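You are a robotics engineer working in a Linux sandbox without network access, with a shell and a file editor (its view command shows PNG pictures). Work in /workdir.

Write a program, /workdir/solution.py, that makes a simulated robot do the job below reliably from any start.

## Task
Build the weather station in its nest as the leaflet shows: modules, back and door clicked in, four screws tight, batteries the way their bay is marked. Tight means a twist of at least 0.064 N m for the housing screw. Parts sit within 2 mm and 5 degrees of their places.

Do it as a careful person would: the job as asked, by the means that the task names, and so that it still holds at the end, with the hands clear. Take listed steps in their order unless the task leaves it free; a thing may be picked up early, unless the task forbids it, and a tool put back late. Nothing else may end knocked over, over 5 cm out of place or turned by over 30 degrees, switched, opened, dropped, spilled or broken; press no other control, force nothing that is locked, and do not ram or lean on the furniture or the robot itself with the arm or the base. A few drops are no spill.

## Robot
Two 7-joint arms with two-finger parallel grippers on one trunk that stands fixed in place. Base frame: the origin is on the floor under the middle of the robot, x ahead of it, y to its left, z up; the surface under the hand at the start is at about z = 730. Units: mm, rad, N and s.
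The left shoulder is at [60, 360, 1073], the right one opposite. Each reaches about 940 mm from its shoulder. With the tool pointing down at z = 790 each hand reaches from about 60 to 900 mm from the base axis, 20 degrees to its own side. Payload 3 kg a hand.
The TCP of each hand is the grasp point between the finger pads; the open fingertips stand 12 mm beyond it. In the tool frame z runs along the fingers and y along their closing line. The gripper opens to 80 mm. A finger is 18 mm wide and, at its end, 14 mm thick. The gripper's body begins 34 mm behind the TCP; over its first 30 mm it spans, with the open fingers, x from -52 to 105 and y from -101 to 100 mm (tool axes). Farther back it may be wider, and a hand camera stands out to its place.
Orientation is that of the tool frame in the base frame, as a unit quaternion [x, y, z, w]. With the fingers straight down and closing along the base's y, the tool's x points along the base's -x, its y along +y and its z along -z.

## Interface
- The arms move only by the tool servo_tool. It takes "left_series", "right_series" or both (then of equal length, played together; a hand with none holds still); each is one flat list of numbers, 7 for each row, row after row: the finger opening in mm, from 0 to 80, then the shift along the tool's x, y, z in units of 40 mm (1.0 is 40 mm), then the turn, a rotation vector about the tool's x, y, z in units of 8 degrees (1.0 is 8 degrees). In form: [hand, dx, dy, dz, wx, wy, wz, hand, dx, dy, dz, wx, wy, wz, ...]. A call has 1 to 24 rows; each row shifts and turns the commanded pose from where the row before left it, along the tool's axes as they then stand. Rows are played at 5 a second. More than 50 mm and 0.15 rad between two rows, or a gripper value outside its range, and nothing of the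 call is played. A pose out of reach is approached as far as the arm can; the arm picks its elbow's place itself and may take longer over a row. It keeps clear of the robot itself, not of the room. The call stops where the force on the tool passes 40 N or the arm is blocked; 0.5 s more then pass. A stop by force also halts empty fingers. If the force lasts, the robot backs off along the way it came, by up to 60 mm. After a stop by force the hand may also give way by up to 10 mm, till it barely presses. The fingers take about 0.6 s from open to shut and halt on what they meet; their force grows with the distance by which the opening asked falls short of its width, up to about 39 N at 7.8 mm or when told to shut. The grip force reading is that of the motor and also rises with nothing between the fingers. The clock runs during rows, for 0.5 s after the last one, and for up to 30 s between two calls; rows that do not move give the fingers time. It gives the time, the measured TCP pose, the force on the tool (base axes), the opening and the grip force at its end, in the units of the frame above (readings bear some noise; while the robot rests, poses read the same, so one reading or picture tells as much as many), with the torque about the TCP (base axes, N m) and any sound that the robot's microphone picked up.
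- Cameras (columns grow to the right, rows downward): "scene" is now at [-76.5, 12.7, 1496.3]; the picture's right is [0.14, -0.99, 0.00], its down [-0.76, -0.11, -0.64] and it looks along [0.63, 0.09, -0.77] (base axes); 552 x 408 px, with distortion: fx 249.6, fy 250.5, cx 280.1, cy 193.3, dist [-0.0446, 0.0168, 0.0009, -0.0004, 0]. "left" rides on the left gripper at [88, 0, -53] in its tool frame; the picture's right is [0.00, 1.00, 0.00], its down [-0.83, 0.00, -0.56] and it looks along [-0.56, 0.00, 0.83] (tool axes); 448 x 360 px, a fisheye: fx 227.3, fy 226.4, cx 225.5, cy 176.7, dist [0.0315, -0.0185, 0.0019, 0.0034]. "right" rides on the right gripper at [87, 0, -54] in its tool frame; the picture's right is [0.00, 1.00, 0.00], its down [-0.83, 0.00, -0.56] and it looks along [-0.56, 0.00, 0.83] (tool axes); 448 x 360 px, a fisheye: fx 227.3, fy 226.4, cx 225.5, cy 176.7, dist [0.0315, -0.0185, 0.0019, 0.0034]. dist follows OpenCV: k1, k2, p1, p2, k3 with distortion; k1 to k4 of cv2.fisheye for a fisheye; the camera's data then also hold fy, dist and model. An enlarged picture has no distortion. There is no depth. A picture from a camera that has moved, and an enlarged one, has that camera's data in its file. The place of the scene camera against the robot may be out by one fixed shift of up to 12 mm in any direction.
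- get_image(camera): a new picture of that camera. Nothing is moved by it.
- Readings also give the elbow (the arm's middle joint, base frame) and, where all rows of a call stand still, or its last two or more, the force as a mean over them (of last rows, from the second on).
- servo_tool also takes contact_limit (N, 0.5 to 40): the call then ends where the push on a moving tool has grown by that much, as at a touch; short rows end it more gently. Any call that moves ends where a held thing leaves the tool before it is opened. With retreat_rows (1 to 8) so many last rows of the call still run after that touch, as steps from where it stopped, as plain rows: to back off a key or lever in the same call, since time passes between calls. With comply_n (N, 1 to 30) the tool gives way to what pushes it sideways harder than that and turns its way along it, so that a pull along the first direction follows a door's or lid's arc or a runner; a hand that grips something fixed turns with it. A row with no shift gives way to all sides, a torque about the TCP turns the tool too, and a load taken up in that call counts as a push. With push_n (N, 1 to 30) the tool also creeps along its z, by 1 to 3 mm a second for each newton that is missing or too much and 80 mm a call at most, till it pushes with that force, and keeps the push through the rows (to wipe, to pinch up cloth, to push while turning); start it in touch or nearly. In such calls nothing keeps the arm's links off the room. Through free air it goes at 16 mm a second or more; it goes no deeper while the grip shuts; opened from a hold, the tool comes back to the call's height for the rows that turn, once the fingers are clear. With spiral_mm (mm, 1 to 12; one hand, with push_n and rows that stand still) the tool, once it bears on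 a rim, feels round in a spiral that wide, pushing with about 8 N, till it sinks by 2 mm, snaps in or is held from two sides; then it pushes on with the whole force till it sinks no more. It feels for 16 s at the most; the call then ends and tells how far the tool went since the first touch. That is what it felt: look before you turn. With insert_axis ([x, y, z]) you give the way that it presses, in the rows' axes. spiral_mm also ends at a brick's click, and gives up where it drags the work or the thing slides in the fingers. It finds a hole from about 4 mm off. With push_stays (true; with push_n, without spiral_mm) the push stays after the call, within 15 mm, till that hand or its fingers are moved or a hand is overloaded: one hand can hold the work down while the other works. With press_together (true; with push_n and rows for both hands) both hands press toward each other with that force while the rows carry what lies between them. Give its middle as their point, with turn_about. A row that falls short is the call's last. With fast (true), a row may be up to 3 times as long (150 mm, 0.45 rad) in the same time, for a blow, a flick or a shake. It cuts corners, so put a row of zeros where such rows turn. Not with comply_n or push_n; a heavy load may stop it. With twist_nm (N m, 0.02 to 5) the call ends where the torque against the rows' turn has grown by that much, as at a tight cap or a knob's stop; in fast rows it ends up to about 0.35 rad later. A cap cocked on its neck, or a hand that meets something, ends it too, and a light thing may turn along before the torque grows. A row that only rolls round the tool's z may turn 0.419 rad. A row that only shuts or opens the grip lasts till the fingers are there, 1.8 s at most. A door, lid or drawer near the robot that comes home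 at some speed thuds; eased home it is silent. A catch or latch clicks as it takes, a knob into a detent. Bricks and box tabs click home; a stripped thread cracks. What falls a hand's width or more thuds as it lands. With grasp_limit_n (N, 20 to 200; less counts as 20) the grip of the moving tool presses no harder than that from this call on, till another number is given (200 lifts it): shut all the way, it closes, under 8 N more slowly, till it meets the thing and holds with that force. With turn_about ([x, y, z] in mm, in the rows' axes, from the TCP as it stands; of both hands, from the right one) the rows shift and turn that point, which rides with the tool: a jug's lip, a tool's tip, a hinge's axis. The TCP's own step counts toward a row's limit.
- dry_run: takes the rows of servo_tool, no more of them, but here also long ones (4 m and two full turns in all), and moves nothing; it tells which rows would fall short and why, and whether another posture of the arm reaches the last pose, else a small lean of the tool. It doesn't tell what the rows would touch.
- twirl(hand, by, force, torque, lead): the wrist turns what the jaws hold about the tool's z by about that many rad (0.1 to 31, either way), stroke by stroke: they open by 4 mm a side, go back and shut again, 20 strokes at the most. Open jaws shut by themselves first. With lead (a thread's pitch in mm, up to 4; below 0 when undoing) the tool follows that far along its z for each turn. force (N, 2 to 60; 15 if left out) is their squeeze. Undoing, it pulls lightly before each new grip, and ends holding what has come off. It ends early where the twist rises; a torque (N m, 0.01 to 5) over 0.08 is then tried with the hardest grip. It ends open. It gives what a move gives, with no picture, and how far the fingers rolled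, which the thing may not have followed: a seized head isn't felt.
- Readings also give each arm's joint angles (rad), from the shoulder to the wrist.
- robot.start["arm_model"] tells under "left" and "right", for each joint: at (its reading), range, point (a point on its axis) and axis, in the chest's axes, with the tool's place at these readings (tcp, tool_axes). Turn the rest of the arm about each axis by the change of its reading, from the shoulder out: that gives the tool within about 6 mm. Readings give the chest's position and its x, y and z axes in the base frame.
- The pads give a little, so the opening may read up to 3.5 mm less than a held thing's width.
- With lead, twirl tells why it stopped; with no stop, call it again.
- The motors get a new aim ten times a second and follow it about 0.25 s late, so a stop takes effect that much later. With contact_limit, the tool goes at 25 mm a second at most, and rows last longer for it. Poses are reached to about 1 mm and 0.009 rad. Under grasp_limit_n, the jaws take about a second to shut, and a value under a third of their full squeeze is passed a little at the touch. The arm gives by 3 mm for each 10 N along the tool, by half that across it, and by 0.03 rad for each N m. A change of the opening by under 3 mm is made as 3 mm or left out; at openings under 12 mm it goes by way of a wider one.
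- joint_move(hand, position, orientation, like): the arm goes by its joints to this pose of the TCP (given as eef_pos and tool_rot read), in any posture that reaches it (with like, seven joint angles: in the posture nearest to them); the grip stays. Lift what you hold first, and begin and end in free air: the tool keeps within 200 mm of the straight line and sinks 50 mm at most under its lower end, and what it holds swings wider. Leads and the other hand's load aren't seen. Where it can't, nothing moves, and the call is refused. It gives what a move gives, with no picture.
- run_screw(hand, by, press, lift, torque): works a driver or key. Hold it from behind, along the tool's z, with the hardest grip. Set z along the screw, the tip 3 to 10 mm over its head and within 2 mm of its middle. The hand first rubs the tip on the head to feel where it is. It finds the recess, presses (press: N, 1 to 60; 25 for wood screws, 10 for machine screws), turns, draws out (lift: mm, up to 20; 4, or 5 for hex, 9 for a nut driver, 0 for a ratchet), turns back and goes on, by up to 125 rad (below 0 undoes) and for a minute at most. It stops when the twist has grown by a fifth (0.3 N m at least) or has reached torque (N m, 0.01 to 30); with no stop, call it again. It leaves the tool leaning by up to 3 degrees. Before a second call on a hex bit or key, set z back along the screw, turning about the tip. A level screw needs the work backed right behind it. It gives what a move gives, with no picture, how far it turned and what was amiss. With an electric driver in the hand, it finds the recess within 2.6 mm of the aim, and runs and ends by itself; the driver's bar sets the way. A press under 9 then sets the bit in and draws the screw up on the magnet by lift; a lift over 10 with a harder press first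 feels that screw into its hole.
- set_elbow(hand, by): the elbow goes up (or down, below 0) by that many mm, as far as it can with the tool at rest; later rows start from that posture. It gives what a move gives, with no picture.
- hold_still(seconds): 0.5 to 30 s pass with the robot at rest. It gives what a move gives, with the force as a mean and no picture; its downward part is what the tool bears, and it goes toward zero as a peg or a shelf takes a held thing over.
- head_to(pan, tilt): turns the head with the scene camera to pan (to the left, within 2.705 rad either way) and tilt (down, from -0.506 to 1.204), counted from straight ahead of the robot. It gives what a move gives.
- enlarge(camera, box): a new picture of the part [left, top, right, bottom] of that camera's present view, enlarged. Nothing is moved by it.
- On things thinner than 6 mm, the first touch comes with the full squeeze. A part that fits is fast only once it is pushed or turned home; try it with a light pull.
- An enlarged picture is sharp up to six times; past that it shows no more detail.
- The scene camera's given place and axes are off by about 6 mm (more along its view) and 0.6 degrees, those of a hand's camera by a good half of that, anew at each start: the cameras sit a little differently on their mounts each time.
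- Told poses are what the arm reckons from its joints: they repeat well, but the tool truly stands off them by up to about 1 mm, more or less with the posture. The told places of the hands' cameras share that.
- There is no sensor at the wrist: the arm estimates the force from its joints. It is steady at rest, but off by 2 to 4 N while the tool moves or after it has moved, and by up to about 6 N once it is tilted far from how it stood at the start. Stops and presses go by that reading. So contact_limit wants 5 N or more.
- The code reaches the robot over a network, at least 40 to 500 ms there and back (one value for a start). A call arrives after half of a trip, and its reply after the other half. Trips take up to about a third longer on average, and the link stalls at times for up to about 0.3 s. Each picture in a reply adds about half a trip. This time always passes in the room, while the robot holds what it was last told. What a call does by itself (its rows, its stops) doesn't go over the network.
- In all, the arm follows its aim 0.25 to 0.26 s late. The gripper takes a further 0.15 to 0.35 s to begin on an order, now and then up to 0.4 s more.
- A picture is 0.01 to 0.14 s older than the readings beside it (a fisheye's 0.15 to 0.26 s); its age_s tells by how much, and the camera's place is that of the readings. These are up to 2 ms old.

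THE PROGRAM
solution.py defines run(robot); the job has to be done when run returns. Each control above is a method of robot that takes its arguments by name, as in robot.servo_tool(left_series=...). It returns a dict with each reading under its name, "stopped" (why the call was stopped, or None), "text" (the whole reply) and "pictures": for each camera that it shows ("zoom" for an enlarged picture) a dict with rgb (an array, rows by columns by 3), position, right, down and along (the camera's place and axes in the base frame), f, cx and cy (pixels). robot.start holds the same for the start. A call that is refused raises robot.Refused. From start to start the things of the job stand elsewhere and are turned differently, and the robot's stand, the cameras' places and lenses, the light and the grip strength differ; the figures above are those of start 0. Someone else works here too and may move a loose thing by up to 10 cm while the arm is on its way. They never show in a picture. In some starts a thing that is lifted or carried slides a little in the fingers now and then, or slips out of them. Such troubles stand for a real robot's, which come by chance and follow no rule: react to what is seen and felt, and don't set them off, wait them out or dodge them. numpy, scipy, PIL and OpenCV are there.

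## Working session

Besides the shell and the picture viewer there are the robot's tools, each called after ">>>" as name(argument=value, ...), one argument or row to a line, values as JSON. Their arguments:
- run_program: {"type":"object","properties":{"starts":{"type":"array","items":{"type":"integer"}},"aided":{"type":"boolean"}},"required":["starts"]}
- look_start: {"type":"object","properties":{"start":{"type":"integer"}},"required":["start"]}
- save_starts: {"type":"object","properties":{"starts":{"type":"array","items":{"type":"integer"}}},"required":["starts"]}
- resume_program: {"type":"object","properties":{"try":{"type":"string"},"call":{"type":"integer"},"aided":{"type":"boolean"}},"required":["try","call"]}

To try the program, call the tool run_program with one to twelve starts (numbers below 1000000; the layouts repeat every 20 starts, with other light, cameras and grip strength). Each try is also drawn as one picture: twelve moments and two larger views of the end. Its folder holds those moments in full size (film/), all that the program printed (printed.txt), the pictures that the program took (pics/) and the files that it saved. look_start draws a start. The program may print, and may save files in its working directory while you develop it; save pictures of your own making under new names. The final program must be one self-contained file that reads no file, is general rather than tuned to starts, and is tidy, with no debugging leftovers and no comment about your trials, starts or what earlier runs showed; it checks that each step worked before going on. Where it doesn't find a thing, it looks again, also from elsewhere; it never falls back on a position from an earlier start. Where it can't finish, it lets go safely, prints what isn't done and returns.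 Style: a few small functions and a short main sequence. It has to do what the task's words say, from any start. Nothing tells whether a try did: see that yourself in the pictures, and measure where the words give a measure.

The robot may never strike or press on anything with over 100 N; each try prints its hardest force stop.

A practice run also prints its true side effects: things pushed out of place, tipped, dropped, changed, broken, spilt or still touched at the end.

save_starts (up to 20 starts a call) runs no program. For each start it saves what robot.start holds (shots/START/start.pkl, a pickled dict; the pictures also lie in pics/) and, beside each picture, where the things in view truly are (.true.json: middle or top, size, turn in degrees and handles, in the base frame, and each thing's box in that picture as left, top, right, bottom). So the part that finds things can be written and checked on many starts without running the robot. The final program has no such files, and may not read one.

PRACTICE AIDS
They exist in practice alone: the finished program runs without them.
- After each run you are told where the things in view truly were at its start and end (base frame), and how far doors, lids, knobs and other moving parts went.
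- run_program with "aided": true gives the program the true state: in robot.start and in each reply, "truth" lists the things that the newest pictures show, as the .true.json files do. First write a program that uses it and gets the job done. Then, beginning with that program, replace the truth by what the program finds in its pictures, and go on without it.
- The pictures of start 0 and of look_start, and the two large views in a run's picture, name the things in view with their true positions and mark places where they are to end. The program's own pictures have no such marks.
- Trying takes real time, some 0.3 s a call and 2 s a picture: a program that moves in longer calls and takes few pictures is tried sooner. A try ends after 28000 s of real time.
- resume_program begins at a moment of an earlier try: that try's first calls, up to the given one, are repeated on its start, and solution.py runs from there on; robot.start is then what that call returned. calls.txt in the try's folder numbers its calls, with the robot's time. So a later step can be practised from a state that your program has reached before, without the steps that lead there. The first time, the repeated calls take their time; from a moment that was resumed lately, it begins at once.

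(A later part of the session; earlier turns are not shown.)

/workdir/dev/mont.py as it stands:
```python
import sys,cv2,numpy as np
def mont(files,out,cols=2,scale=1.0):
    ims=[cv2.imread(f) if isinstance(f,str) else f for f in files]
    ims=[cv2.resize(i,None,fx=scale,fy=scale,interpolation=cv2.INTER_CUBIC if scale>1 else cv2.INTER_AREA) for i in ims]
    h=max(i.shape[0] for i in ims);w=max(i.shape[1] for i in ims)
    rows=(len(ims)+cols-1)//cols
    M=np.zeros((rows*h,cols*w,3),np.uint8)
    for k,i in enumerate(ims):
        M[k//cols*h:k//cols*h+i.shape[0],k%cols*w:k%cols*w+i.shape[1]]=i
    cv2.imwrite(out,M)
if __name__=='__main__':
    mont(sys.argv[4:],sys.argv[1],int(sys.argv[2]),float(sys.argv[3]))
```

```bash
cd /workdir; cat > dev/calib.py <<'E'
import pickle,numpy as np,sys,cv2
from scipy.optimize import least_squares
from scipy.spatial.transform import Rotation as Rot
np.set_printoptions(precision=2,suppress=True,linewidth=170)
def campose(c):
    M=np.array([c['right'],c['down'],c['along']]).T
    u,_,v=np.linalg.svd(M); return np.array(c['position']),u@v
def inserts(rgb):
    a=rgb.astype(np.float32); k=4
    ch=(a[...,0]-a[...,2])/(a.sum(2)+60)
    ch=cv2.resize(cv2.GaussianBlur(ch,(0,0),.7),None,fx=k,fy=k,interpolation=cv2.INTER_LINEAR)
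    out=[]
    for c in cv2.findContours((ch>.09).astype(np.uint8),cv2.RETR_EXTERNAL,cv2.CHAIN_APPROX_NONE)[0]:
        if len(c)<100: continue
        h=cv2.convexHull(c); m=cv2.moments(h); d=2*np.sqrt(m['m00']/np.pi)/k
        (x,y),(a1,a2),_=cv2.fitEllipse(c)
        if abs(np.pi*a1*a2/4/m['m00']-1)<.08 and 12<d<60: out.append(((m['m10']/m['m00']+.5)/k-.5,(m['m01']/m['m00']+.5)/k-.5,max(a1,a2)/k))
    return out
INS=np.array([[-29,-99,0],[29,-99,0],[-18.5,108,0],[18.5,108,0.]])
def proj(P,c,pos,M):
    q=(P-pos)@M; return q[...,:2]/q[...,2:]*c['f']+[c['cx'],c['cy']]
NOM=np.array([[0,1,0],[-.8273,0,-.5617],[-.5617,0,.8273]]).T
def solve(s,h,mode='cam',run='007',verbose=True):
    N,LOG=pickle.load(open(f'/workdir/runs/{run}_start{s}/log.pkl','rb'))
    obs=[]
    for l in LOG:
        if l['hand']!=h or l['tag']!='nest': continue
        c=l['pic'];pos,M=campose(c)
        pr=proj(INS+N+[0,0,8],c,pos,M)
        for u,v,d in inserts(c['rgb']):
            e=np.linalg.norm(pr-[u,v],axis=1)
            if e.min()<c['f']*.05: obs.append((l,e.argmin(),np.array([u,v]),d))
    ks=[campose(o[0]['pic']) for o in obs]
    Kp=np.mean([o[0]['R'].T@(k[0]-o[0]['p']) for o,k in zip(obs,ks)],0)
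    KR=Rot.from_matrix([o[0]['R'].T@k[1] for o,k in zip(obs,ks)]).mean().as_matrix()
    def res(x):
        Mc=Rot.from_rotvec(x[3:6]).as_matrix()@NOM; r=[]
        for (l,i,uv,d),(pos,M) in zip(obs,ks):
            if mode=='cam': R=M@KR.T; p=pos-R@Kp
            else: R,p=l['R'],l['p']
            P=x[6:].reshape(4,3)[i]; c=p+R@x[:3]
            r+=list((proj(P,l['pic'],c,R@Mc)-uv)/l['pic']['f']*np.linalg.norm(P-c))
        return np.array(r)
    o=least_squares(res,np.r_[87,0,-54,0,0,0,(INS+N+[0,0,8]).ravel()],loss='soft_l1',f_scale=.3)
    x=o.x; P=x[6:].reshape(4,3)
    if verbose: print(s,h,mode,len(obs),'rms %.2f'%np.sqrt(np.mean(res(x)**2)),'told',Kp,'cam',x[:3],'rot',np.degrees(x[3:6]),'\n   ',(P-N*[1,1,0]).ravel(),'dia %.2f'%np.median([o[3]/o[0]['pic']['f']*(P[o[1]]-k[0])@k[1][:,2] for o,k in zip(obs,ks)]))
    return x,Kp,KR
if __name__=='__main__':
    for s in (0,21,42,63):
        for h in ('left','right'):
            for m in ('cam','tool'): solve(s,h,m)
E
python3 dev/calib.py
```

```text
0 left cam 37 rms 2.29 told [ 87.3    0.1  -52.78] cam [ 80.27   3.27 -51.7 ] rot [-0.14  0.41  0.21] 
    [-28.24 -96.41 776.59  27.87 -96.55 776.69 -17.6  105.77 776.77  18.4  105.67 776.7 ] dia 6.12
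0 left tool 37 rms 2.25 told [ 87.3    0.1  -52.78] cam [ 80.05   3.39 -51.79] rot [-0.19  0.43  0.39] 
    [-28.48 -96.27 776.95  27.57 -96.62 777.01 -17.16 105.61 776.88  18.81 105.37 776.86] dia 6.12
0 right cam 36 rms 2.56 told [ 87.14   0.09 -55.4 ] cam [ 88.02   2.18 -59.9 ] rot [-0.04  0.33  0.07] 
    [-29.63 -94.68 777.59  26.31 -94.85 777.7  -19.03 106.99 778.11  16.93 106.96 777.99] dia 5.89
0 right tool 36 rms 2.56 told [ 87.14   0.09 -55.4 ] cam [ 87.23   1.79 -57.84] rot [ 0.04  0.36 -0.1 ] 
    [-29.   -95.35 775.24  26.96 -95.33 775.41 -18.98 106.39 775.55  17.   106.38 775.46] dia 5.96
21 left cam 36 rms 0.09 told [ 86.57   0.06 -53.41] cam [ 84.62   0.08 -53.91] rot [-0.14 -0.26 -0.44] 
    [-28.03 -96.35 776.94  27.9  -96.23 776.83 -18.55 105.4  776.56  17.43 105.5  776.48] dia 5.98
21 left tool 36 rms 0.17 told [ 86.57   0.06 -53.41] cam [ 84.66  -0.35 -53.8 ] rot [-0.19 -0.28 -0.55] 
    [-27.92 -96.43 776.83  27.99 -96.23 776.74 -18.73 105.28 776.64  17.22 105.44 776.6 ] dia 5.98
21 right cam 31 rms 0.12 told [ 87.03   0.03 -55.1 ] cam [ 80.75   0.11 -48.08] rot [ 0.27 -0.09  0.09] 
    [-29.   -95.2  778.63  27.02 -95.31 778.5  -18.64 106.81 778.45  17.44 106.75 778.33] dia 5.99
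21 right tool 31 rms 0.13 told [ 87.03   0.03 -55.1 ] cam [ 80.53  -0.21 -46.62] rot [ 0.4  -0.15 -0.25] 
    [-28.13 -95.29 777.1   27.92 -95.04 777.04 -18.98 106.84 777.01  17.04 106.97 777.12] dia 6.04
42 left cam 36 rms 0.14 told [ 86.58  -0.05 -53.33] cam [ 83.78   2.78 -46.77] rot [-0.03 -0.33  0.33] 
    [-28.39 -96.18 777.    27.7  -96.34 777.08 -17.74 106.07 776.91  18.31 105.97 776.93] dia 5.94
42 left tool 36 rms 0.14 told [ 86.58  -0.05 -53.33] cam [ 82.98   2.32 -46.86] rot [-0.08 -0.22  0.19] 
    [-27.73 -95.94 777.26  28.16 -95.94 777.4  -17.53 105.8  777.14  18.44 105.76 777.17] dia 5.93
42 right cam 36 rms 0.21 told [ 86.86  -0.07 -54.95] cam [ 88.77   0.68 -59.07] rot [ 0.15  0.02 -0.37] 
    [-26.82 -96.44 779.79  29.35 -96.09 779.87 -18.15 106.39 779.26  17.98 106.65 779.21] dia 5.74
42 right tool 36 rms 0.31 told [ 86.86  -0.07 -54.95] cam [ 88.21   0.6  -57.09] rot [ 0.12  0.06 -0.43] 
    [-26.97 -95.99 777.85  29.12 -95.61 777.89 -18.45 106.68 777.25  17.65 106.96 777.2 ] dia 5.79
63 left cam 35 rms 0.13 told [ 86.56  -0.06 -53.48] cam [ 84.33   1.59 -52.93] rot [-0.13 -0.1  -0.03] 
    [-28.51 -96.3  776.53  27.61 -96.29 776.49 -18.37 106.11 776.69  17.71 106.09 776.69] dia 5.77
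63 left tool 35 rms 0.20 told [ 86.56  -0.06 -53.48] cam [ 84.05   1.41 -52.06] rot [-0.22 -0.19  0.03] 
    [-28.46 -95.62 776.86  27.43 -95.77 776.79 -18.01 105.86 776.87  17.9  105.8  776.85] dia 5.77
63 right cam 36 rms 0.10 told [ 86.93  -0.05 -55.82] cam [ 84.36  -2.65 -55.55] rot [-0.02  0.1   0.25] 
    [-27.81 -95.48 778.5   27.98 -95.7  778.41 -17.09 105.59 778.81  18.77 105.52 778.73] dia 5.68
63 right tool 36 rms 0.14 told [ 86.93  -0.05 -55.82] cam [ 84.04  -2.85 -53.23] rot [ 0.17  0.09 -0.03] 
    [-28.23 -95.92 775.98  27.58 -95.79 776.06 -18.64 105.27 776.37  17.2  105.31 776.43] dia 5.73
```

```bash
cd /workdir; python3 - <<'E'
import pickle,sys
sys.path.insert(0,'dev')
from mont import mont
ims=[]
for s in (0,42):
    N,LOG=pickle.load(open(f'runs/007_start{s}/log.pkl','rb'))
    ims+=[l['pic']['rgb'][...,::-1].copy() for l in LOG if l['tag'] in('fing','touch')]
mont(ims[:4]+ims[8:],'dev/m.png',4,1.0)
E
```

```text
(no output)
```

View /workdir/dev/m.png

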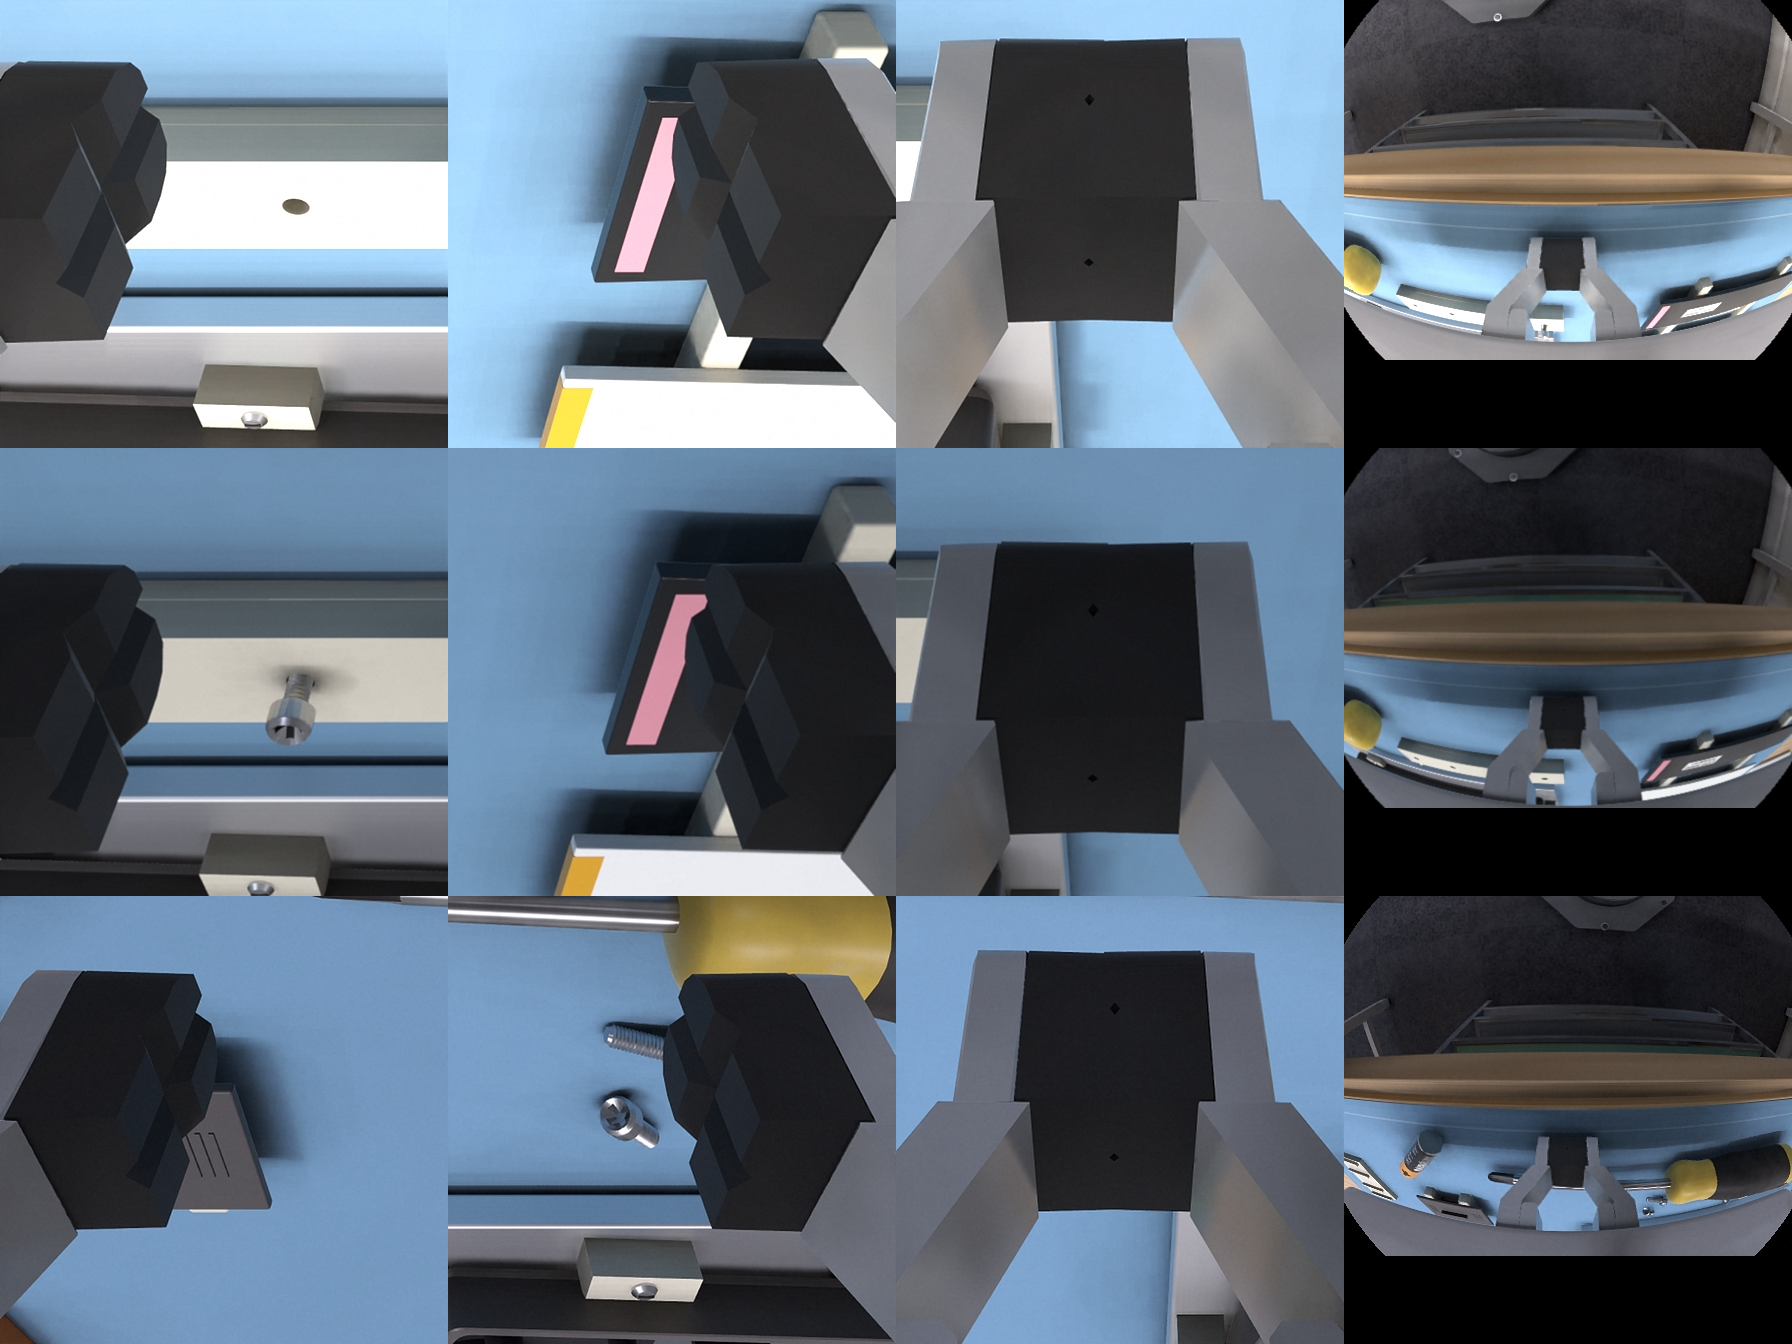

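```bash
cd /workdir; python3 - <<'E'
import sys; sys.path.insert(0,'dev')
from calib import *
for s in (21,42):
    N,LOG=pickle.load(open(f'runs/007_start{s}/log.pkl','rb'))
    for h in ('left','right'):
        print(s,h)
        for l in [l for l in LOG if l['hand']==h][:19:2]:
            pos,M=campose(l['pic']); print('  ',l['R'].T@(pos-l['p']),np.degrees(Rot.from_matrix(l['R'].T@M@NOM.T).as_rotvec()))
E
```

```text
21 left
   [ 86.37   0.3  -53.61] [0.05 0.01 0.06]
   [ 86.41   0.25 -53.43] [-0.    0.   -0.03]
   [ 86.62  -0.3  -53.4 ] [-0.05 -0.05 -0.07]
   [ 86.63  -0.09 -53.58] [-0.01 -0.02 -0.04]
   [ 86.38   0.15 -53.92] [0.01 0.06 0.05]
   [ 86.54  -0.13 -53.11] [ 0.02 -0.03 -0.05]
   [ 86.58  -0.12 -53.13] [ 0.   -0.06 -0.01]
   [ 87.11   0.27 -53.02] [ 0.09 -0.15  0.03]
   [ 86.56   0.22 -53.44] [ 0.09 -0.01  0.08]
   [ 86.3    0.27 -53.4 ] [ 0.02 -0.01  0.06]
21 right
   [ 87.65   0.4  -55.04] [ 0.1   0.04 -0.01]
   [ 86.85   0.16 -55.25] [ 0.11 -0.    0.01]
   [ 86.49   0.16 -55.06] [-0.07 -0.01  0.03]
   [ 86.84  -0.25 -55.23] [ 0.11 -0.05 -0.08]
   [ 87.55  -0.28 -54.97] [ 0.07 -0.05 -0.01]
   [ 87.63   0.48 -55.05] [-0.07  0.08  0.02]
   [ 86.63   0.07 -54.9 ] [ 0.03 -0.07  0.07]
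   [ 86.53  -0.13 -55.07] [-0.16 -0.04 -0.01]
   [ 87.29  -0.36 -55.27] [-0.    0.04 -0.03]
   [ 86.71  -0.09 -55.18] [ 0.1   0.01 -0.  ]
42 left
   [ 86.72   0.05 -53.24] [-0.   -0.07 -0.02]
   [ 86.7    0.03 -53.3 ] [-0.02  0.05  0.08]
   [ 86.69   0.1  -53.34] [-0.03 -0.01  0.09]
   [ 86.35  -0.32 -53.3 ] [ 0.07 -0.03  0.03]
   [ 86.7   -0.13 -53.39] [ 0.04 -0.03  0.14]
   [ 86.38   0.16 -53.23] [-0.04 -0.05  0.01]
   [ 86.76  -0.11 -53.54] [-0.01  0.01  0.04]
   [ 86.64  -0.26 -53.4 ] [-0.02 -0.13 -0.01]
   [ 86.24  -0.01 -53.28] [ 0.06 -0.01  0.07]
   [ 86.71  -0.01 -53.53] [-0.02 -0.01  0.06]
42 right
   [ 87.72   0.05 -55.09] [-0.1  -0.07  0.1 ]
   [ 86.61  -0.04 -55.03] [ 0.03 -0.05  0.11]
   [ 86.7   -0.06 -54.9 ] [ 0.03 -0.06  0.01]
   [ 86.09  -0.1  -55.06] [-0.07 -0.04  0.05]
   [ 87.06   0.47 -55.09] [0.05 0.05 0.08]
   [ 87.69  -0.46 -54.53] [-0.02  0.   -0.04]
   [ 85.8   -0.44 -54.81] [-0.02 -0.06  0.07]
   [ 87.28   0.18 -55.02] [-0.04 -0.06  0.02]
   [ 86.8   -0.27 -54.99] [ 0.03 -0.06 -0.01]
   [ 86.12  -0.6  -55.36] [-0.01 -0.03 -0.02]
```

```bash
cd /workdir; cat > dev/ortho.py <<'E'
import json,cv2,numpy as np,sys,glob
sys.path.insert(0,'/workdir/dev')
from calib import campose,NOM,Rot
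CAL={'left':([87.3,.1,-52.8],[80.27,3.27,-51.5],[-.14,.41,.21]),'right':([87.14,.09,-55.4],[87.9,2.1,-59.4],[-.04,.33,.07])}
def load(f,hand):
    c=json.load(open(f[:-4]+'.json')); c['rgb']=cv2.imread(f)
    pos,M=campose(c); Kp,cp,rv=CAL[hand]; R=M@NOM.T; p=pos-R@Kp
    c['pos']=p+R@cp; c['M']=R@Rot.from_rotvec(np.radians(rv)).as_matrix()@NOM
    return c
def pr(c,P):
    q=(P-c['pos'])@c['M']; return q[...,:2]/q[...,2:]*c['f']+[c['cx'],c['cy']]
def ray(c,uv):
    d=c['M']@np.array([(uv[0]-c['cx'])/c['f'],(uv[1]-c['cy'])/c['f'],1]); return d/np.linalg.norm(d)
def onz(c,uv,z):
    d=ray(c,uv); return c['pos']+d*(z-c['pos'][2])/d[2]
def tri(*obs):
    A=0;b=0
    for c,uv in obs:
        d=ray(c,uv);Q=np.eye(3)-np.outer(d,d);A=A+Q;b=b+Q@c['pos']
    return np.linalg.solve(A,b)
def ortho(c,org,z,xr,yr,k=8,grid=10,gamma=.6):
    X,Y=np.meshgrid(np.arange(xr[0]*k,xr[1]*k)/k,np.arange(yr[0]*k,yr[1]*k)/k,indexing='ij')
    uv=pr(c,np.dstack([X+org[0],Y+org[1],X*0+z])).astype(np.float32)
    im=cv2.remap(c['rgb'],uv[...,0],uv[...,1],cv2.INTER_CUBIC)
    im=(255*(im/255.)**gamma).astype(np.uint8); o=im.copy()
    for x in range(-200,200,grid):
        r=int((x-xr[0])*k); cv2.line(o,(0,r),(9999,r),(0,0,255),1); cv2.putText(im,str(x),(0,r),0,.4,(0,255,255));cv2.putText(o,str(x),(0,r),0,.4,(0,255,255))
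        r=int((x-yr[0])*k); cv2.line(o,(r,0),(r,9999),(0,0,255),1); cv2.putText(im,str(x),(r,10),0,.4,(0,255,255));cv2.putText(o,str(x),(r,10),0,.4,(0,255,255))
    return cv2.addWeighted(im,.7,o,.3,0)
F=sorted(glob.glob('/workdir/runs/004_start0/pics/*_zoom.png'))
C=[load(f,'left' if i<11 else 'right') for i,f in enumerate(F)]
E
python3 - <<'E'
import sys; sys.path.insert(0,'/workdir/dev')
from ortho import *
from mont import mont
np.set_printoptions(precision=1,suppress=True)
N=np.array([568,75,0])
k=1659/1680*1.25
def P(i,x,y): # coords from the earlier montage
    return C[i],((x-553*(i%3)+.5)/k-.5,(y-553*(i//3)+.5)/k-.5)
for n,a,b in [('insert',P(0,172,104),P(3,164,756)),('insert',P(0,174,411),P(3,185,991)),('insert',P(2,1503,153),P(4,954,806)),
 ('flat post',P(0,316,357),P(3,313,905)),('pin tip',P(0,317,157),P(3,316,760)),('pin base',P(0,315,161),P(3,316,744)),('flat post2',P(2,1277,139),P(4,718,730)),('pin2 tip',P(2,1276,370),P(4,730,936)),('pin2 base',P(2,1277,367),P(4,732,918)),
 ('window',P(0,356,153),P(3,360,712)),('window',P(0,358,368),P(3,351,893)),('window',P(2,1413,181),P(4,861,746)),('window',P(2,1413,326),P(4,858,867)),
 ('ring c',P(0,181,260),P(3,183,811)),('tab',P(0,382,388),P(3,369,921)),('tab',P(0,459,384),P(3,441,917)),('tabend',P(0,340,312),P(3,336,871)),('tabend2',P(2,1432,306),P(4,878,872)),('tabn',P(2,1338,350),P(4,787,900)),('tabn',P(2,1404,348),P(4,848,897)),
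 ('rim corner',P(0,127,466),P(3,146,982)),('plate',P(0,36,519),P(3,71,988)),('plate',P(2,1593,507),P(4,1010,988)),('block',P(0,312,485),P(3,306,984)),('block2',P(0,50,261),P(3,54,821))]:
    print(n,tri(a,b)-N)
a=ortho(C[0],N,760,(-50,50),(-125,-20),7);b=ortho(C[2],N,760,(-50,50),(20,125),7)
c=ortho(C[10],(668,355),762,(-50,50),(-125,-20),7);d=ortho(C[9],(668,355),762,(-50,50),(20,125),7)
mont([a,b,c,d],'/workdir/dev/m.png',2)
E
```

```text
insert [-28.3 -96.  776.6]
insert [ 28.2 -96.2 775.3]
insert [-17.9 105.7 775.9]
flat post [ 19.8 -69.1 757.3]
pin tip [-20.1 -69.  763.7]
pin base [-20.2 -69.  757.5]
flat post2 [-23.4  61.7 756.9]
pin2 tip [ 23.5  61.9 762.8]
pin2 base [ 23.5  61.6 756.6]
window [-23.  -59.9 749.2]
window [ 22.9 -59.9 749.2]
window [-15.5  89.9 748.8]
window [ 15.6  89.8 748.3]
ring c [ -0.4 -97.1 750.3]
tab [ 26.5 -55.8 754.8]
tab [ 25.9 -39.6 754.4]
tabend [ 10.7 -64.2 757.2]
tabend2 [ 11.   93.6 756.5]
tabn [ 20.2  73.9 754.4]
tabn [ 19.9  87.6 753.8]
rim corner [  41.6 -107.7  758.1]
plate [  55.3 -129.5  745.4]
plate [ 55.4 129.  745.5]
block [ 46.7 -70.1 753.8]
block2 [  -0.4 -124.   753.8]
```

View /workdir/dev/m.png

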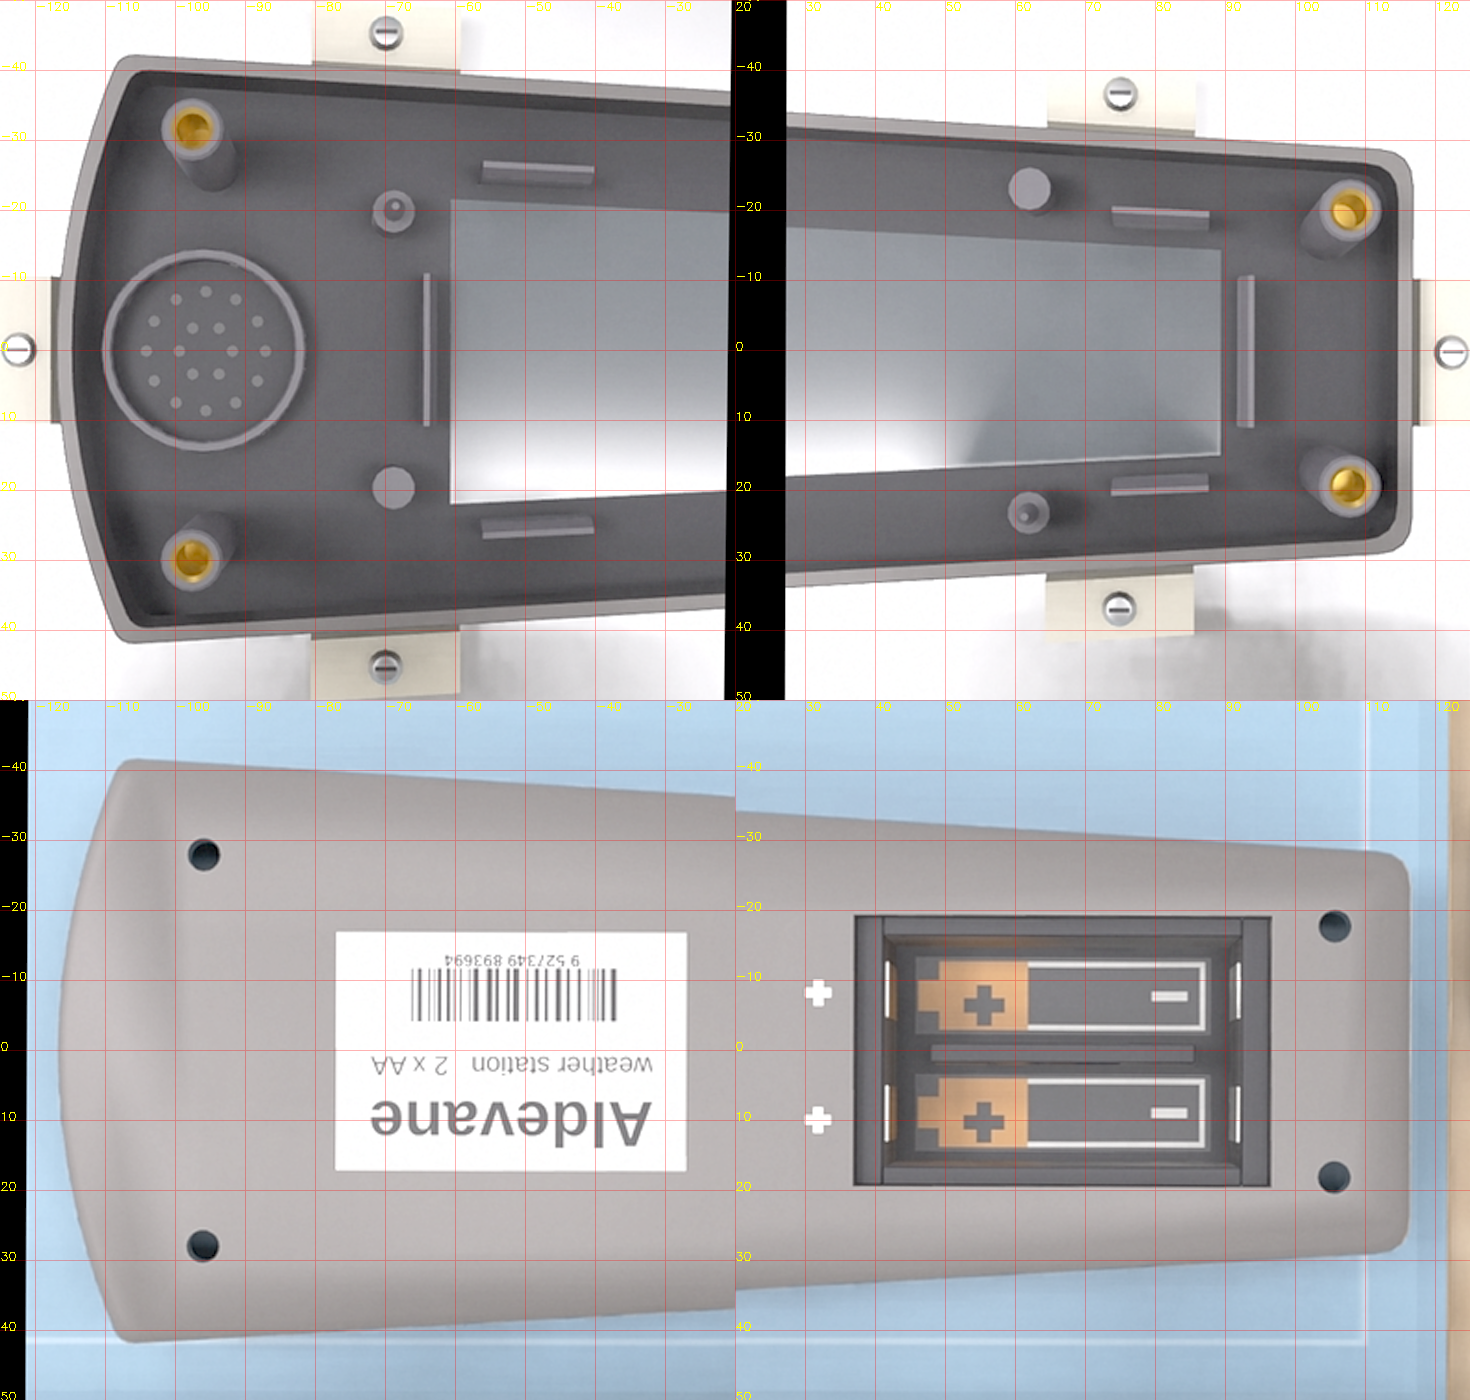

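```bash
cd /workdir; python3 - <<'E'
import sys; sys.path.insert(0,'/workdir/dev')
from ortho import *
from mont import mont
np.set_printoptions(precision=1,suppress=True)
k=1725/1792
def P(i,x,y):
    return C[11+i],((x-431.25*(i%4)+.5)/k-.5,(y-431.25*(i//4)+.5)/k-.5)
def show(n,org,*l):
    print(n)
    for a in l: print('   ',a[0],tri(*a[1:])-org)
show('radio',[673,-63,738],('pcb',P(2,1104,96),P(11,1581,955)),('pcb',P(2,1151,212),P(11,1630,1066)),('pcb',P(2,904,173),P(11,1346,1029)),('can',P(2,1110,132),P(11,1574,1010)),('can',P(2,1136,195),P(11,1596,1072)),('can',P(2,1063,221),P(11,1508,1098)),('can',P(2,1038,157),P(11,1483,1037)),('coil',P(2,949,175),P(11,1381,1051)),('base',P(2,883,173),P(11,1352,990)))
show('press',[626,-79,738],('pcb',P(3,1512,100),P(12,223,1421)),('pcb',P(3,1583,204),P(12,294,1501)),('pcb',P(3,1479,275),P(12,191,1553)),('pcb',P(3,1408,172),P(12,117,1477)),('top',P(3,1495,187),P(12,206,1508)))
show('key',[606,-220,738],('c',P(4,325,531),P(13,771,1410)),('c',P(4,355,602),P(13,788,1466)),('c',P(4,72,641),P(13,507,1494)),('k',P(4,310,579),P(13,746,1489)),('k',P(4,116,664),P(13,553,1551)))
show('spk',[563,-278,738],('top',P(5,637,616),P(14,1077,1519)),('l',P(5,567,617),P(14,1008,1518)),('r',P(5,708,617),P(14,1147,1518)),('l',P(5,522,620),P(14,961,1450)),('r',P(5,755,620),P(14,1195,1450)))
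show('door',[483,-160,738],('c',P(6,920,535),P(15,1333,1408)),('c',P(6,1221,535),P(15,1660,1410)),('c',P(6,920,727),P(15,1354,1552)),('c',P(6,1221,727),P(15,1639,1555)),('rib',P(6,1009,626),P(15,1434,1492)),('rib',P(6,1131,637),P(15,1559,1500)))
show('board',[668,-195,738],('frame',P(0,40,113),P(1,762,117)),('frame',P(0,104,292),P(1,826,294)),('pad',P(0,73,143),P(1,792,147)),('pad',P(0,73,261),P(1,792,263)),('wf',P(1,629,135),P(13,564,1682)),('wf',P(1,720,135),P(13,693,1680)))
a=ortho(C[12],(668,-195),747.6,(-35,35),(-80,10),9,5);b=ortho(C[11],(668,-195),747.6,(-35,35),(-10,80),9,5)
c=ortho(C[7],(466,350),749,(-35,35),(-85,85),4.7);d=ortho(C[8],(550,350),749,(-35,35),(-85,85),4.7)
mont([a,b,np.vstack([c,d])],'/workdir/dev/m.png',2)
for i,pts,z in ((11,[(334,298),(135,165),(211,239),(270,179),(319,227),(367,92),(367,316)],(747.6,758,758,749,749,747.6,747.6)),(12,[(519,125),(521,169),(596,242),(629,135),(720,275),(762,117),(826,294),(491,95),(491,318)],(747.6,751.6,751.6,751.6,751.6,751.6,751.6,747.6,747.6))):
    for p,zz in zip(pts,z): print(p,onz(*P(i-11,*p),zz)-[668,-195,738])
E
```

```text
radio
    pcb [-14.8  11.    8.2]
    pcb [ 1.4 17.2  9.1]
    pcb [ -4.1 -16.6   8.7]
    can [-9.5 10.1 11.4]
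    can [-1.  12.9 12.6]
    can [ 2.5  2.5 13.5]
    can [-6.2 -0.3 12.3]
    coil [ -3.8 -12.2  12.2]
    base [ -4.2 -16.5   1.8]
press
    pcb [-10.6   3.    9.1]
    pcb [ 0.7 10.6  9.3]
    pcb [ 8.3 -0.6  9.7]
    pcb [-2.8 -8.3  9.2]
    top [-1.1  1.2 12.3]
key
    c [-14.4  18.   12.8]
    c [-4.2 21.7 12.9]
    c [  1.3 -18.7  12.7]
    k [-7.  14.9 20.7]
    k [  4.5 -11.7  21.2]
spk
    top [-1.7  1.1 13.4]
    l [-1.6 -6.2 13.2]
    r [-1.6  8.6 13.2]
    l [ -1.6 -11.8   2.2]
    r [-1.6 14.2  2.3]
door
    c [-20.  -28.5  10.4]
    c [-19.8  29.8  10.4]
    c [ 17.4 -28.8  10.1]
    c [17.5 29.8 10.5]
    rib [ -2.2 -11.2  12.9]
    rib [-0.  12.4 12.7]
board
    frame [-22.7  -5.1  12.5]
    frame [20.4 10.3 11.7]
    pad [-15.6   2.5  10.6]
    pad [13.   2.5 10. ]
    wf [-17.9 -37.2  13.5]
    wf [-17.8 -15.3  13.2]
(334, 298) [21.6 66.3  9.6]
(135, 165) [-10.   18.7  20. ]
(211, 239) [ 7.  36.3 20. ]
(270, 179) [-7.4 50.5 11. ]
(319, 227) [ 4.3 62.4 11. ]
(367, 92) [-28.8  74.3   9.6]
(367, 316) [26.  74.4  9.6]
(519, 125) [-20.9 -64.3   9.6]
(521, 169) [ -9.8 -63.2  13.6]
(596, 242) [  7.8 -45.3  13.6]
(629, 135) [-17.9 -37.2  13.6]
(720, 275) [ 15.9 -15.6  13.6]
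(762, 117) [-22.   -5.2  13.6]
(826, 294) [20.6  9.9 13.6]
(491, 95) [-28.3 -71.2   9.6]
(491, 318) [ 26.4 -71.4   9.6]
```

View /workdir/dev/m.png

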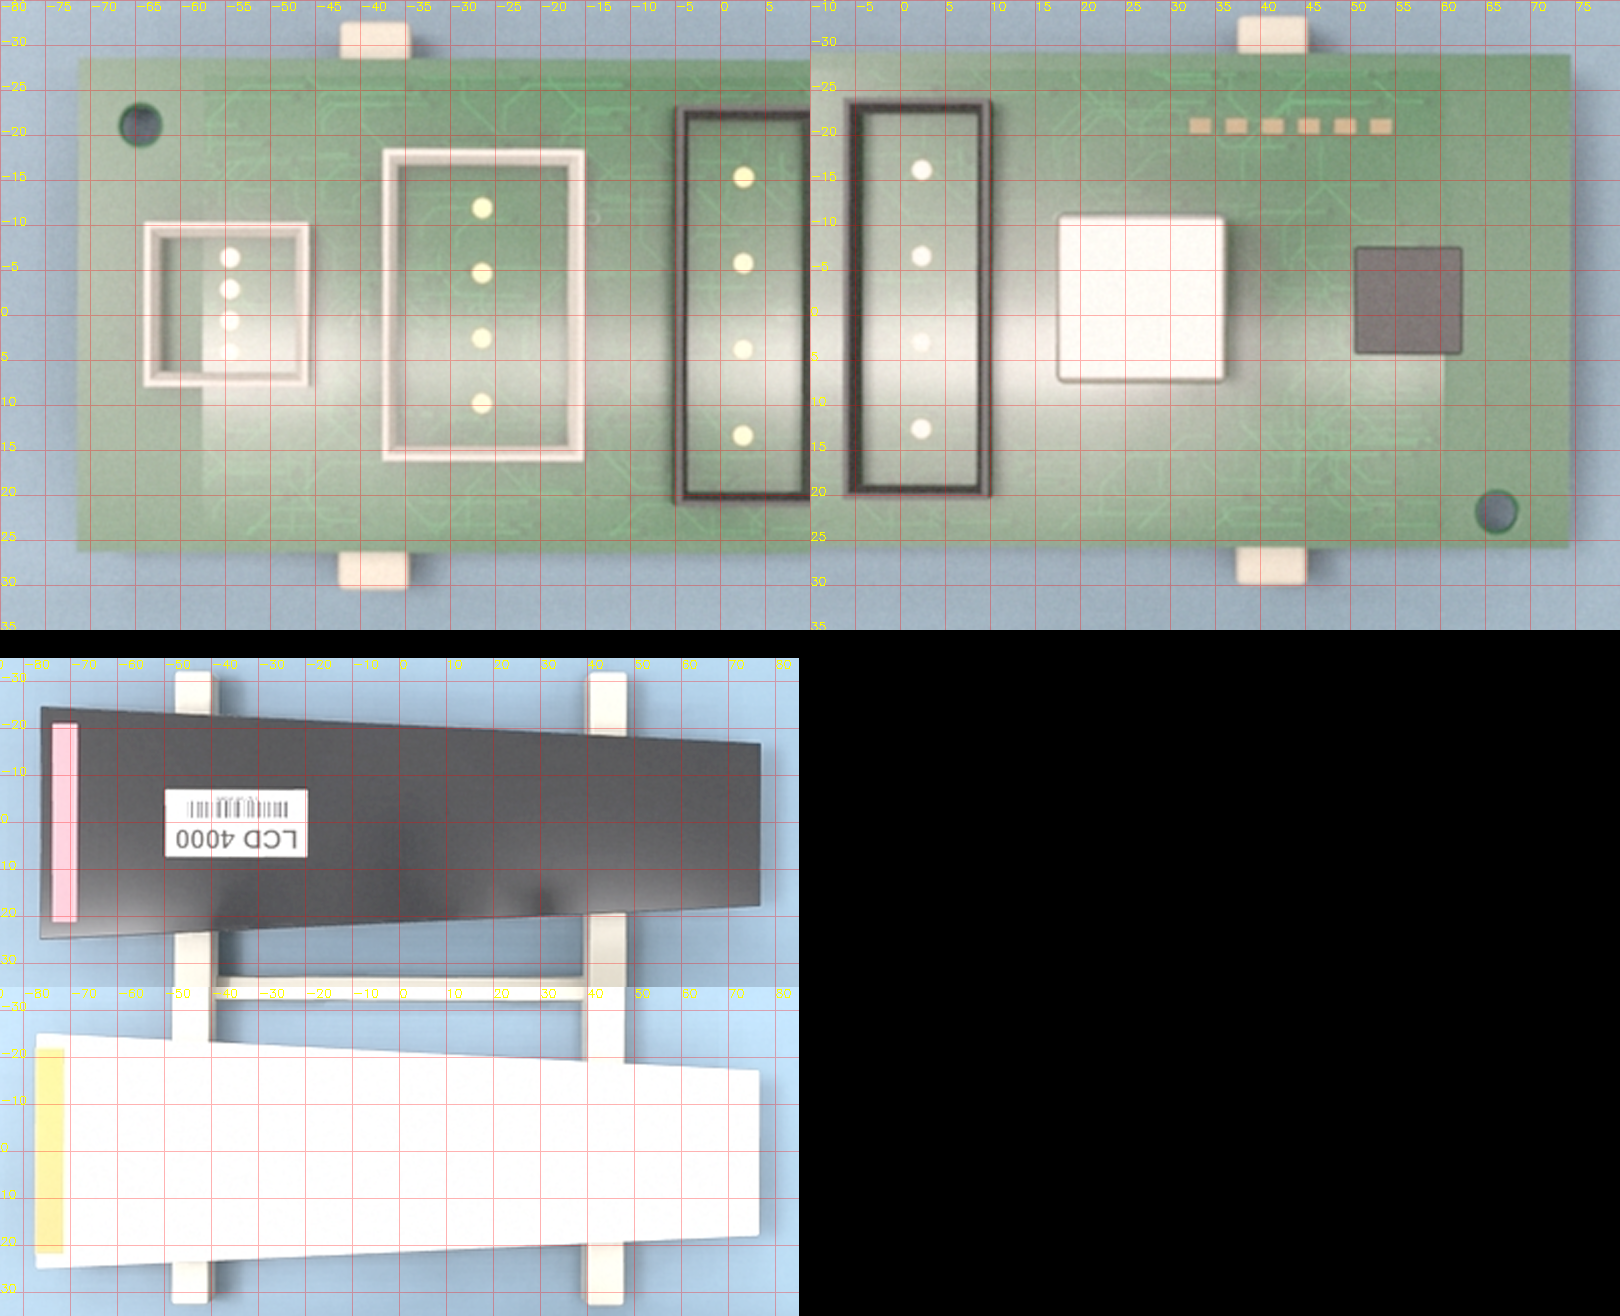

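```bash
cd /workdir; cat > dev/arm.py <<'E'
import cv2
import numpy as np
from scipy.optimize import least_squares
from scipy.spatial.transform import Rotation as Rot

inv, norm = np.linalg.inv, np.linalg.norm


class Trouble(Exception):
    """A step did not work out."""


# ---------------------------------------------------------------- poses (4x4)

def at(x=0.0, y=0.0, z=0.0):
    T = np.eye(4)
    T[:3, 3] = x, y, z
    return T


def turn(x=0.0, y=0.0, z=0.0):
    """Rotation given as a rotation vector in degrees."""
    T = np.eye(4)
    T[:3, :3] = Rot.from_rotvec([x, y, z], degrees=True).as_matrix()
    return T


def rotvec(T):
    return Rot.from_matrix(T[:3, :3]).as_rotvec(degrees=True)


def apply(T, points):
    return np.asarray(points, float) @ T[:3, :3].T + T[:3, 3]


def wrap(angle, middle=0.0):
    return (angle - middle + 180) % 360 - 180 + middle


def lean_and_yaw(T):
    """Splits a rotation into a yaw and a following lean about a level axis."""
    axis = np.cross([0, 0, 1], T[:3, 2])
    lean = axis / (norm(axis) + 1e-9) * np.degrees(np.arctan2(norm(axis), T[2, 2]))
    rest = turn(*-lean) @ T
    return lean, np.degrees(np.arctan2(rest[1, 0], rest[0, 0]))


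DOWN = turn(y=180)
TIP = 12.0


class Arm:
    def __init__(self, robot, name):
        self.robot, self.name = robot, name
        self.side = 1 if name == "left" else -1
        self.shoulder = np.array([60, 360 * self.side, 1073.0])
        self.read(robot.start)
        self.aim, self.jaws = self.pose, 80.0
        self.yaw = self.winding(self.pose)

    def read(self, reply):
        self.reply = reply
        self.pose = at(*reply[self.name + "_eef_pos"])
        self.pose[:3, :3] = Rot.from_quat(reply[self.name + "_tool_rot"]).as_matrix()
        self.width = reply[self.name + "_opening"]
        self.force = np.array(reply[self.name + "_contact_force"])
        return reply

    def mid_yaw(self, T):
        dx, dy, _ = T[:3, 3] - self.shoulder
        return np.degrees(np.arctan2(dy, dx)) - 45 * self.side

    def winding(self, T):
        return wrap(lean_and_yaw(T @ DOWN)[1], self.mid_yaw(T))

    def stretch(self, T):
        d = apply(T, [0, 0, -207]) - self.shoulder
        along = d @ T[:3, 2]
        return np.hypot(along, norm(d - along * T[:3, 2]) - 88)

    def reaches(self, T):
        return self.stretch(T) < 705 and abs(self.winding(T) - self.mid_yaw(T)) < 148

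    def play(self, rows, **options):
        series = [float(v) for row in rows for v in (self.jaws, *row)]
        return self.read(self.robot.servo_tool(**{self.name + "_series": series}, **options))

    def resync(self):
        self.aim = self.pose
        self.yaw = wrap(lean_and_yaw(self.pose @ DOWN)[1], self.yaw)

    def rows_to(self, T, step):
        lean0, lean1 = lean_and_yaw(self.aim @ DOWN)[0], lean_and_yaw(T @ DOWN)[0]
        p0, p1, yaw1 = self.aim[:3, 3], T[:3, 3], self.winding(T)
        n = int(max(norm(p1 - p0) / step, (norm(lean1 - lean0) + abs(yaw1 - self.yaw)) / 8.3)) + 1
        path = [at(*p0 + t * (p1 - p0)) @ turn(*lean0 + t * (lean1 - lean0))
                @ turn(z=self.yaw + t * (yaw1 - self.yaw)) @ DOWN for t in np.linspace(0, 1, n + 1)]
        steps = [inv(a) @ b for a, b in zip(path, path[1:])]
        self.aim, self.yaw = T, yaw1
        return [np.r_[s[:3, 3] / 40, rotvec(s) / 8] for s in steps]

    def move(self, *poses, step=45.0, settle=2):
        rows = [row for T in poses for row in self.rows_to(T, step)] + [np.zeros(6)] * settle
        for k in range(0, len(rows), 24):
            if self.play(rows[k:k + 24])["stopped"]:
                self.resync()
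                raise Trouble(self.reply["stopped"])
        error = inv(self.aim) @ self.pose
        if norm(error[:3, 3]) > 4 or norm(rotvec(error)) > 2:
            self.resync()
            raise Trouble(f"the {self.name} hand fell short of its aim")

    def touch(self, T, step=0.8, limit=5):
        rows = self.rows_to(T, step)
        for k in range(0, len(rows), 24):
            if self.play(rows[k:k + 24], contact_limit=limit)["stopped"]:
                self.resync()
                return True
        return False

    def grip(self, jaws, **options):
        self.jaws = jaws
        return self.play([np.zeros(6)], **options)
E
cat > dev/gather.py <<'E'
import pickle
LOG=[]
def zoom(H,pt,half,tag,truth=None):
    c=np.array([87,0,-54]); d=apply(inv(H.pose),pt)-c
    x,y,z=d@[0,1,0],d@[-.828,0,-.56],d@[-.56,0,.828]
    r=np.hypot(x,y)+1e-9; th=np.arctan2(r,z); th=th*(1+.0315*th**2-.0185*th**4)
    u,v=225.5+227.3*th*x/r,176.7+226.4*th*y/r
    h=227*np.arctan(half/np.linalg.norm(d))
    b=[int(max(0,u-h)),int(max(0,v-h)),int(min(448,u+h)),int(min(360,v+h))]
    r=H.robot.enlarge(camera=H.name,box=b)
    LOG.append(dict(tag=tag,hand=H.name,pic=r['pictures']['zoom'],pose=H.pose,w=H.width,truth=truth,box=b))
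    return r
def run(robot):
    L,A=Arm(robot,'left'),Arm(robot,'right')
    tr=list(robot.start['truth'])
    g=[t for t in tr if t['name']=='display glass'][0]['centre']
    N=np.array([g[0]+102,g[1]-275,745.])
    def go(H,p,yaw=0):
        for lean in (0,5,10,15,20,25):
            d=(np.array(p)-H.shoulder)*[1,1,0]; d/=norm(d)
            T=at(*p)@turn(*np.cross(d,[0,0,1])*lean)@turn(z=yaw)@DOWN
            if H.stretch(T)<700: break
        try: H.move(T)
        except Trouble as e: print('trouble',e,p,H.stretch(T),H.reply['text'][-300:])
    for H in (L,A): zoom(H,apply(H.pose,[-30,0,250]),420,'start')
    for H,O,sg in ((L,A,1),(A,L,-1)):
        go(O,[400,-sg*450,1000])
        for yaw,dz,dx in ((0,220,0),(0,100,-20),(-sg*80,150,0)):
            go(H,N+[dx,sg*20,dz],yaw)
            zoom(H,N+[0,0,20],135,'nest')
        go(H,N+[-60,0,110]); H.grip(0); H.move(H.aim)
        zoom(H,apply(H.pose,[0,0,2]),20,'pad'); H.grip(80)
        for c in ([[0,290],[-100,0]] if sg>0 else [[0,-290],[0,-50]]):
            go(H,N+[c[0],c[1],230 if c[0]==0 else 120]); r=zoom(H,N+[*c,0],260 if c[0]==0 else 170,'survey'); tr+=r.get('truth',[])
        done=[]
        for t in tr:
            left=t['name'] in('display glass','backlight panel','station back housing','housing screw')
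            if left!=(sg>0) or any(w in t['name'] for w in('rest','rack','cradle','driver','front','nest','kit','leaflet')): continue
            if any(norm(np.array(t['centre'])-c)<3 for c in done) or t['name'] not in ('display glass','backlight panel','station back housing','housing screw','speaker','main board','key block','radio module','pressure module','battery door','black and copper battery'): continue
            c=np.array(t['centre']); done.append(c); half=norm(t['size'])/2
            go(H,c+[0,0,120]); zoom(H,c,half+20,'hover',t)
            if c[0]<N[0]+110:
                go(H,c+[0,0,45]); zoom(H,c,half+8,'near',t); go(H,c+[0,0,90])
    pickle.dump((N,LOG,tr),open('log.pkl','wb'))
E
cat dev/arm.py dev/gather.py > solution.py
```

```text
(no output)
```

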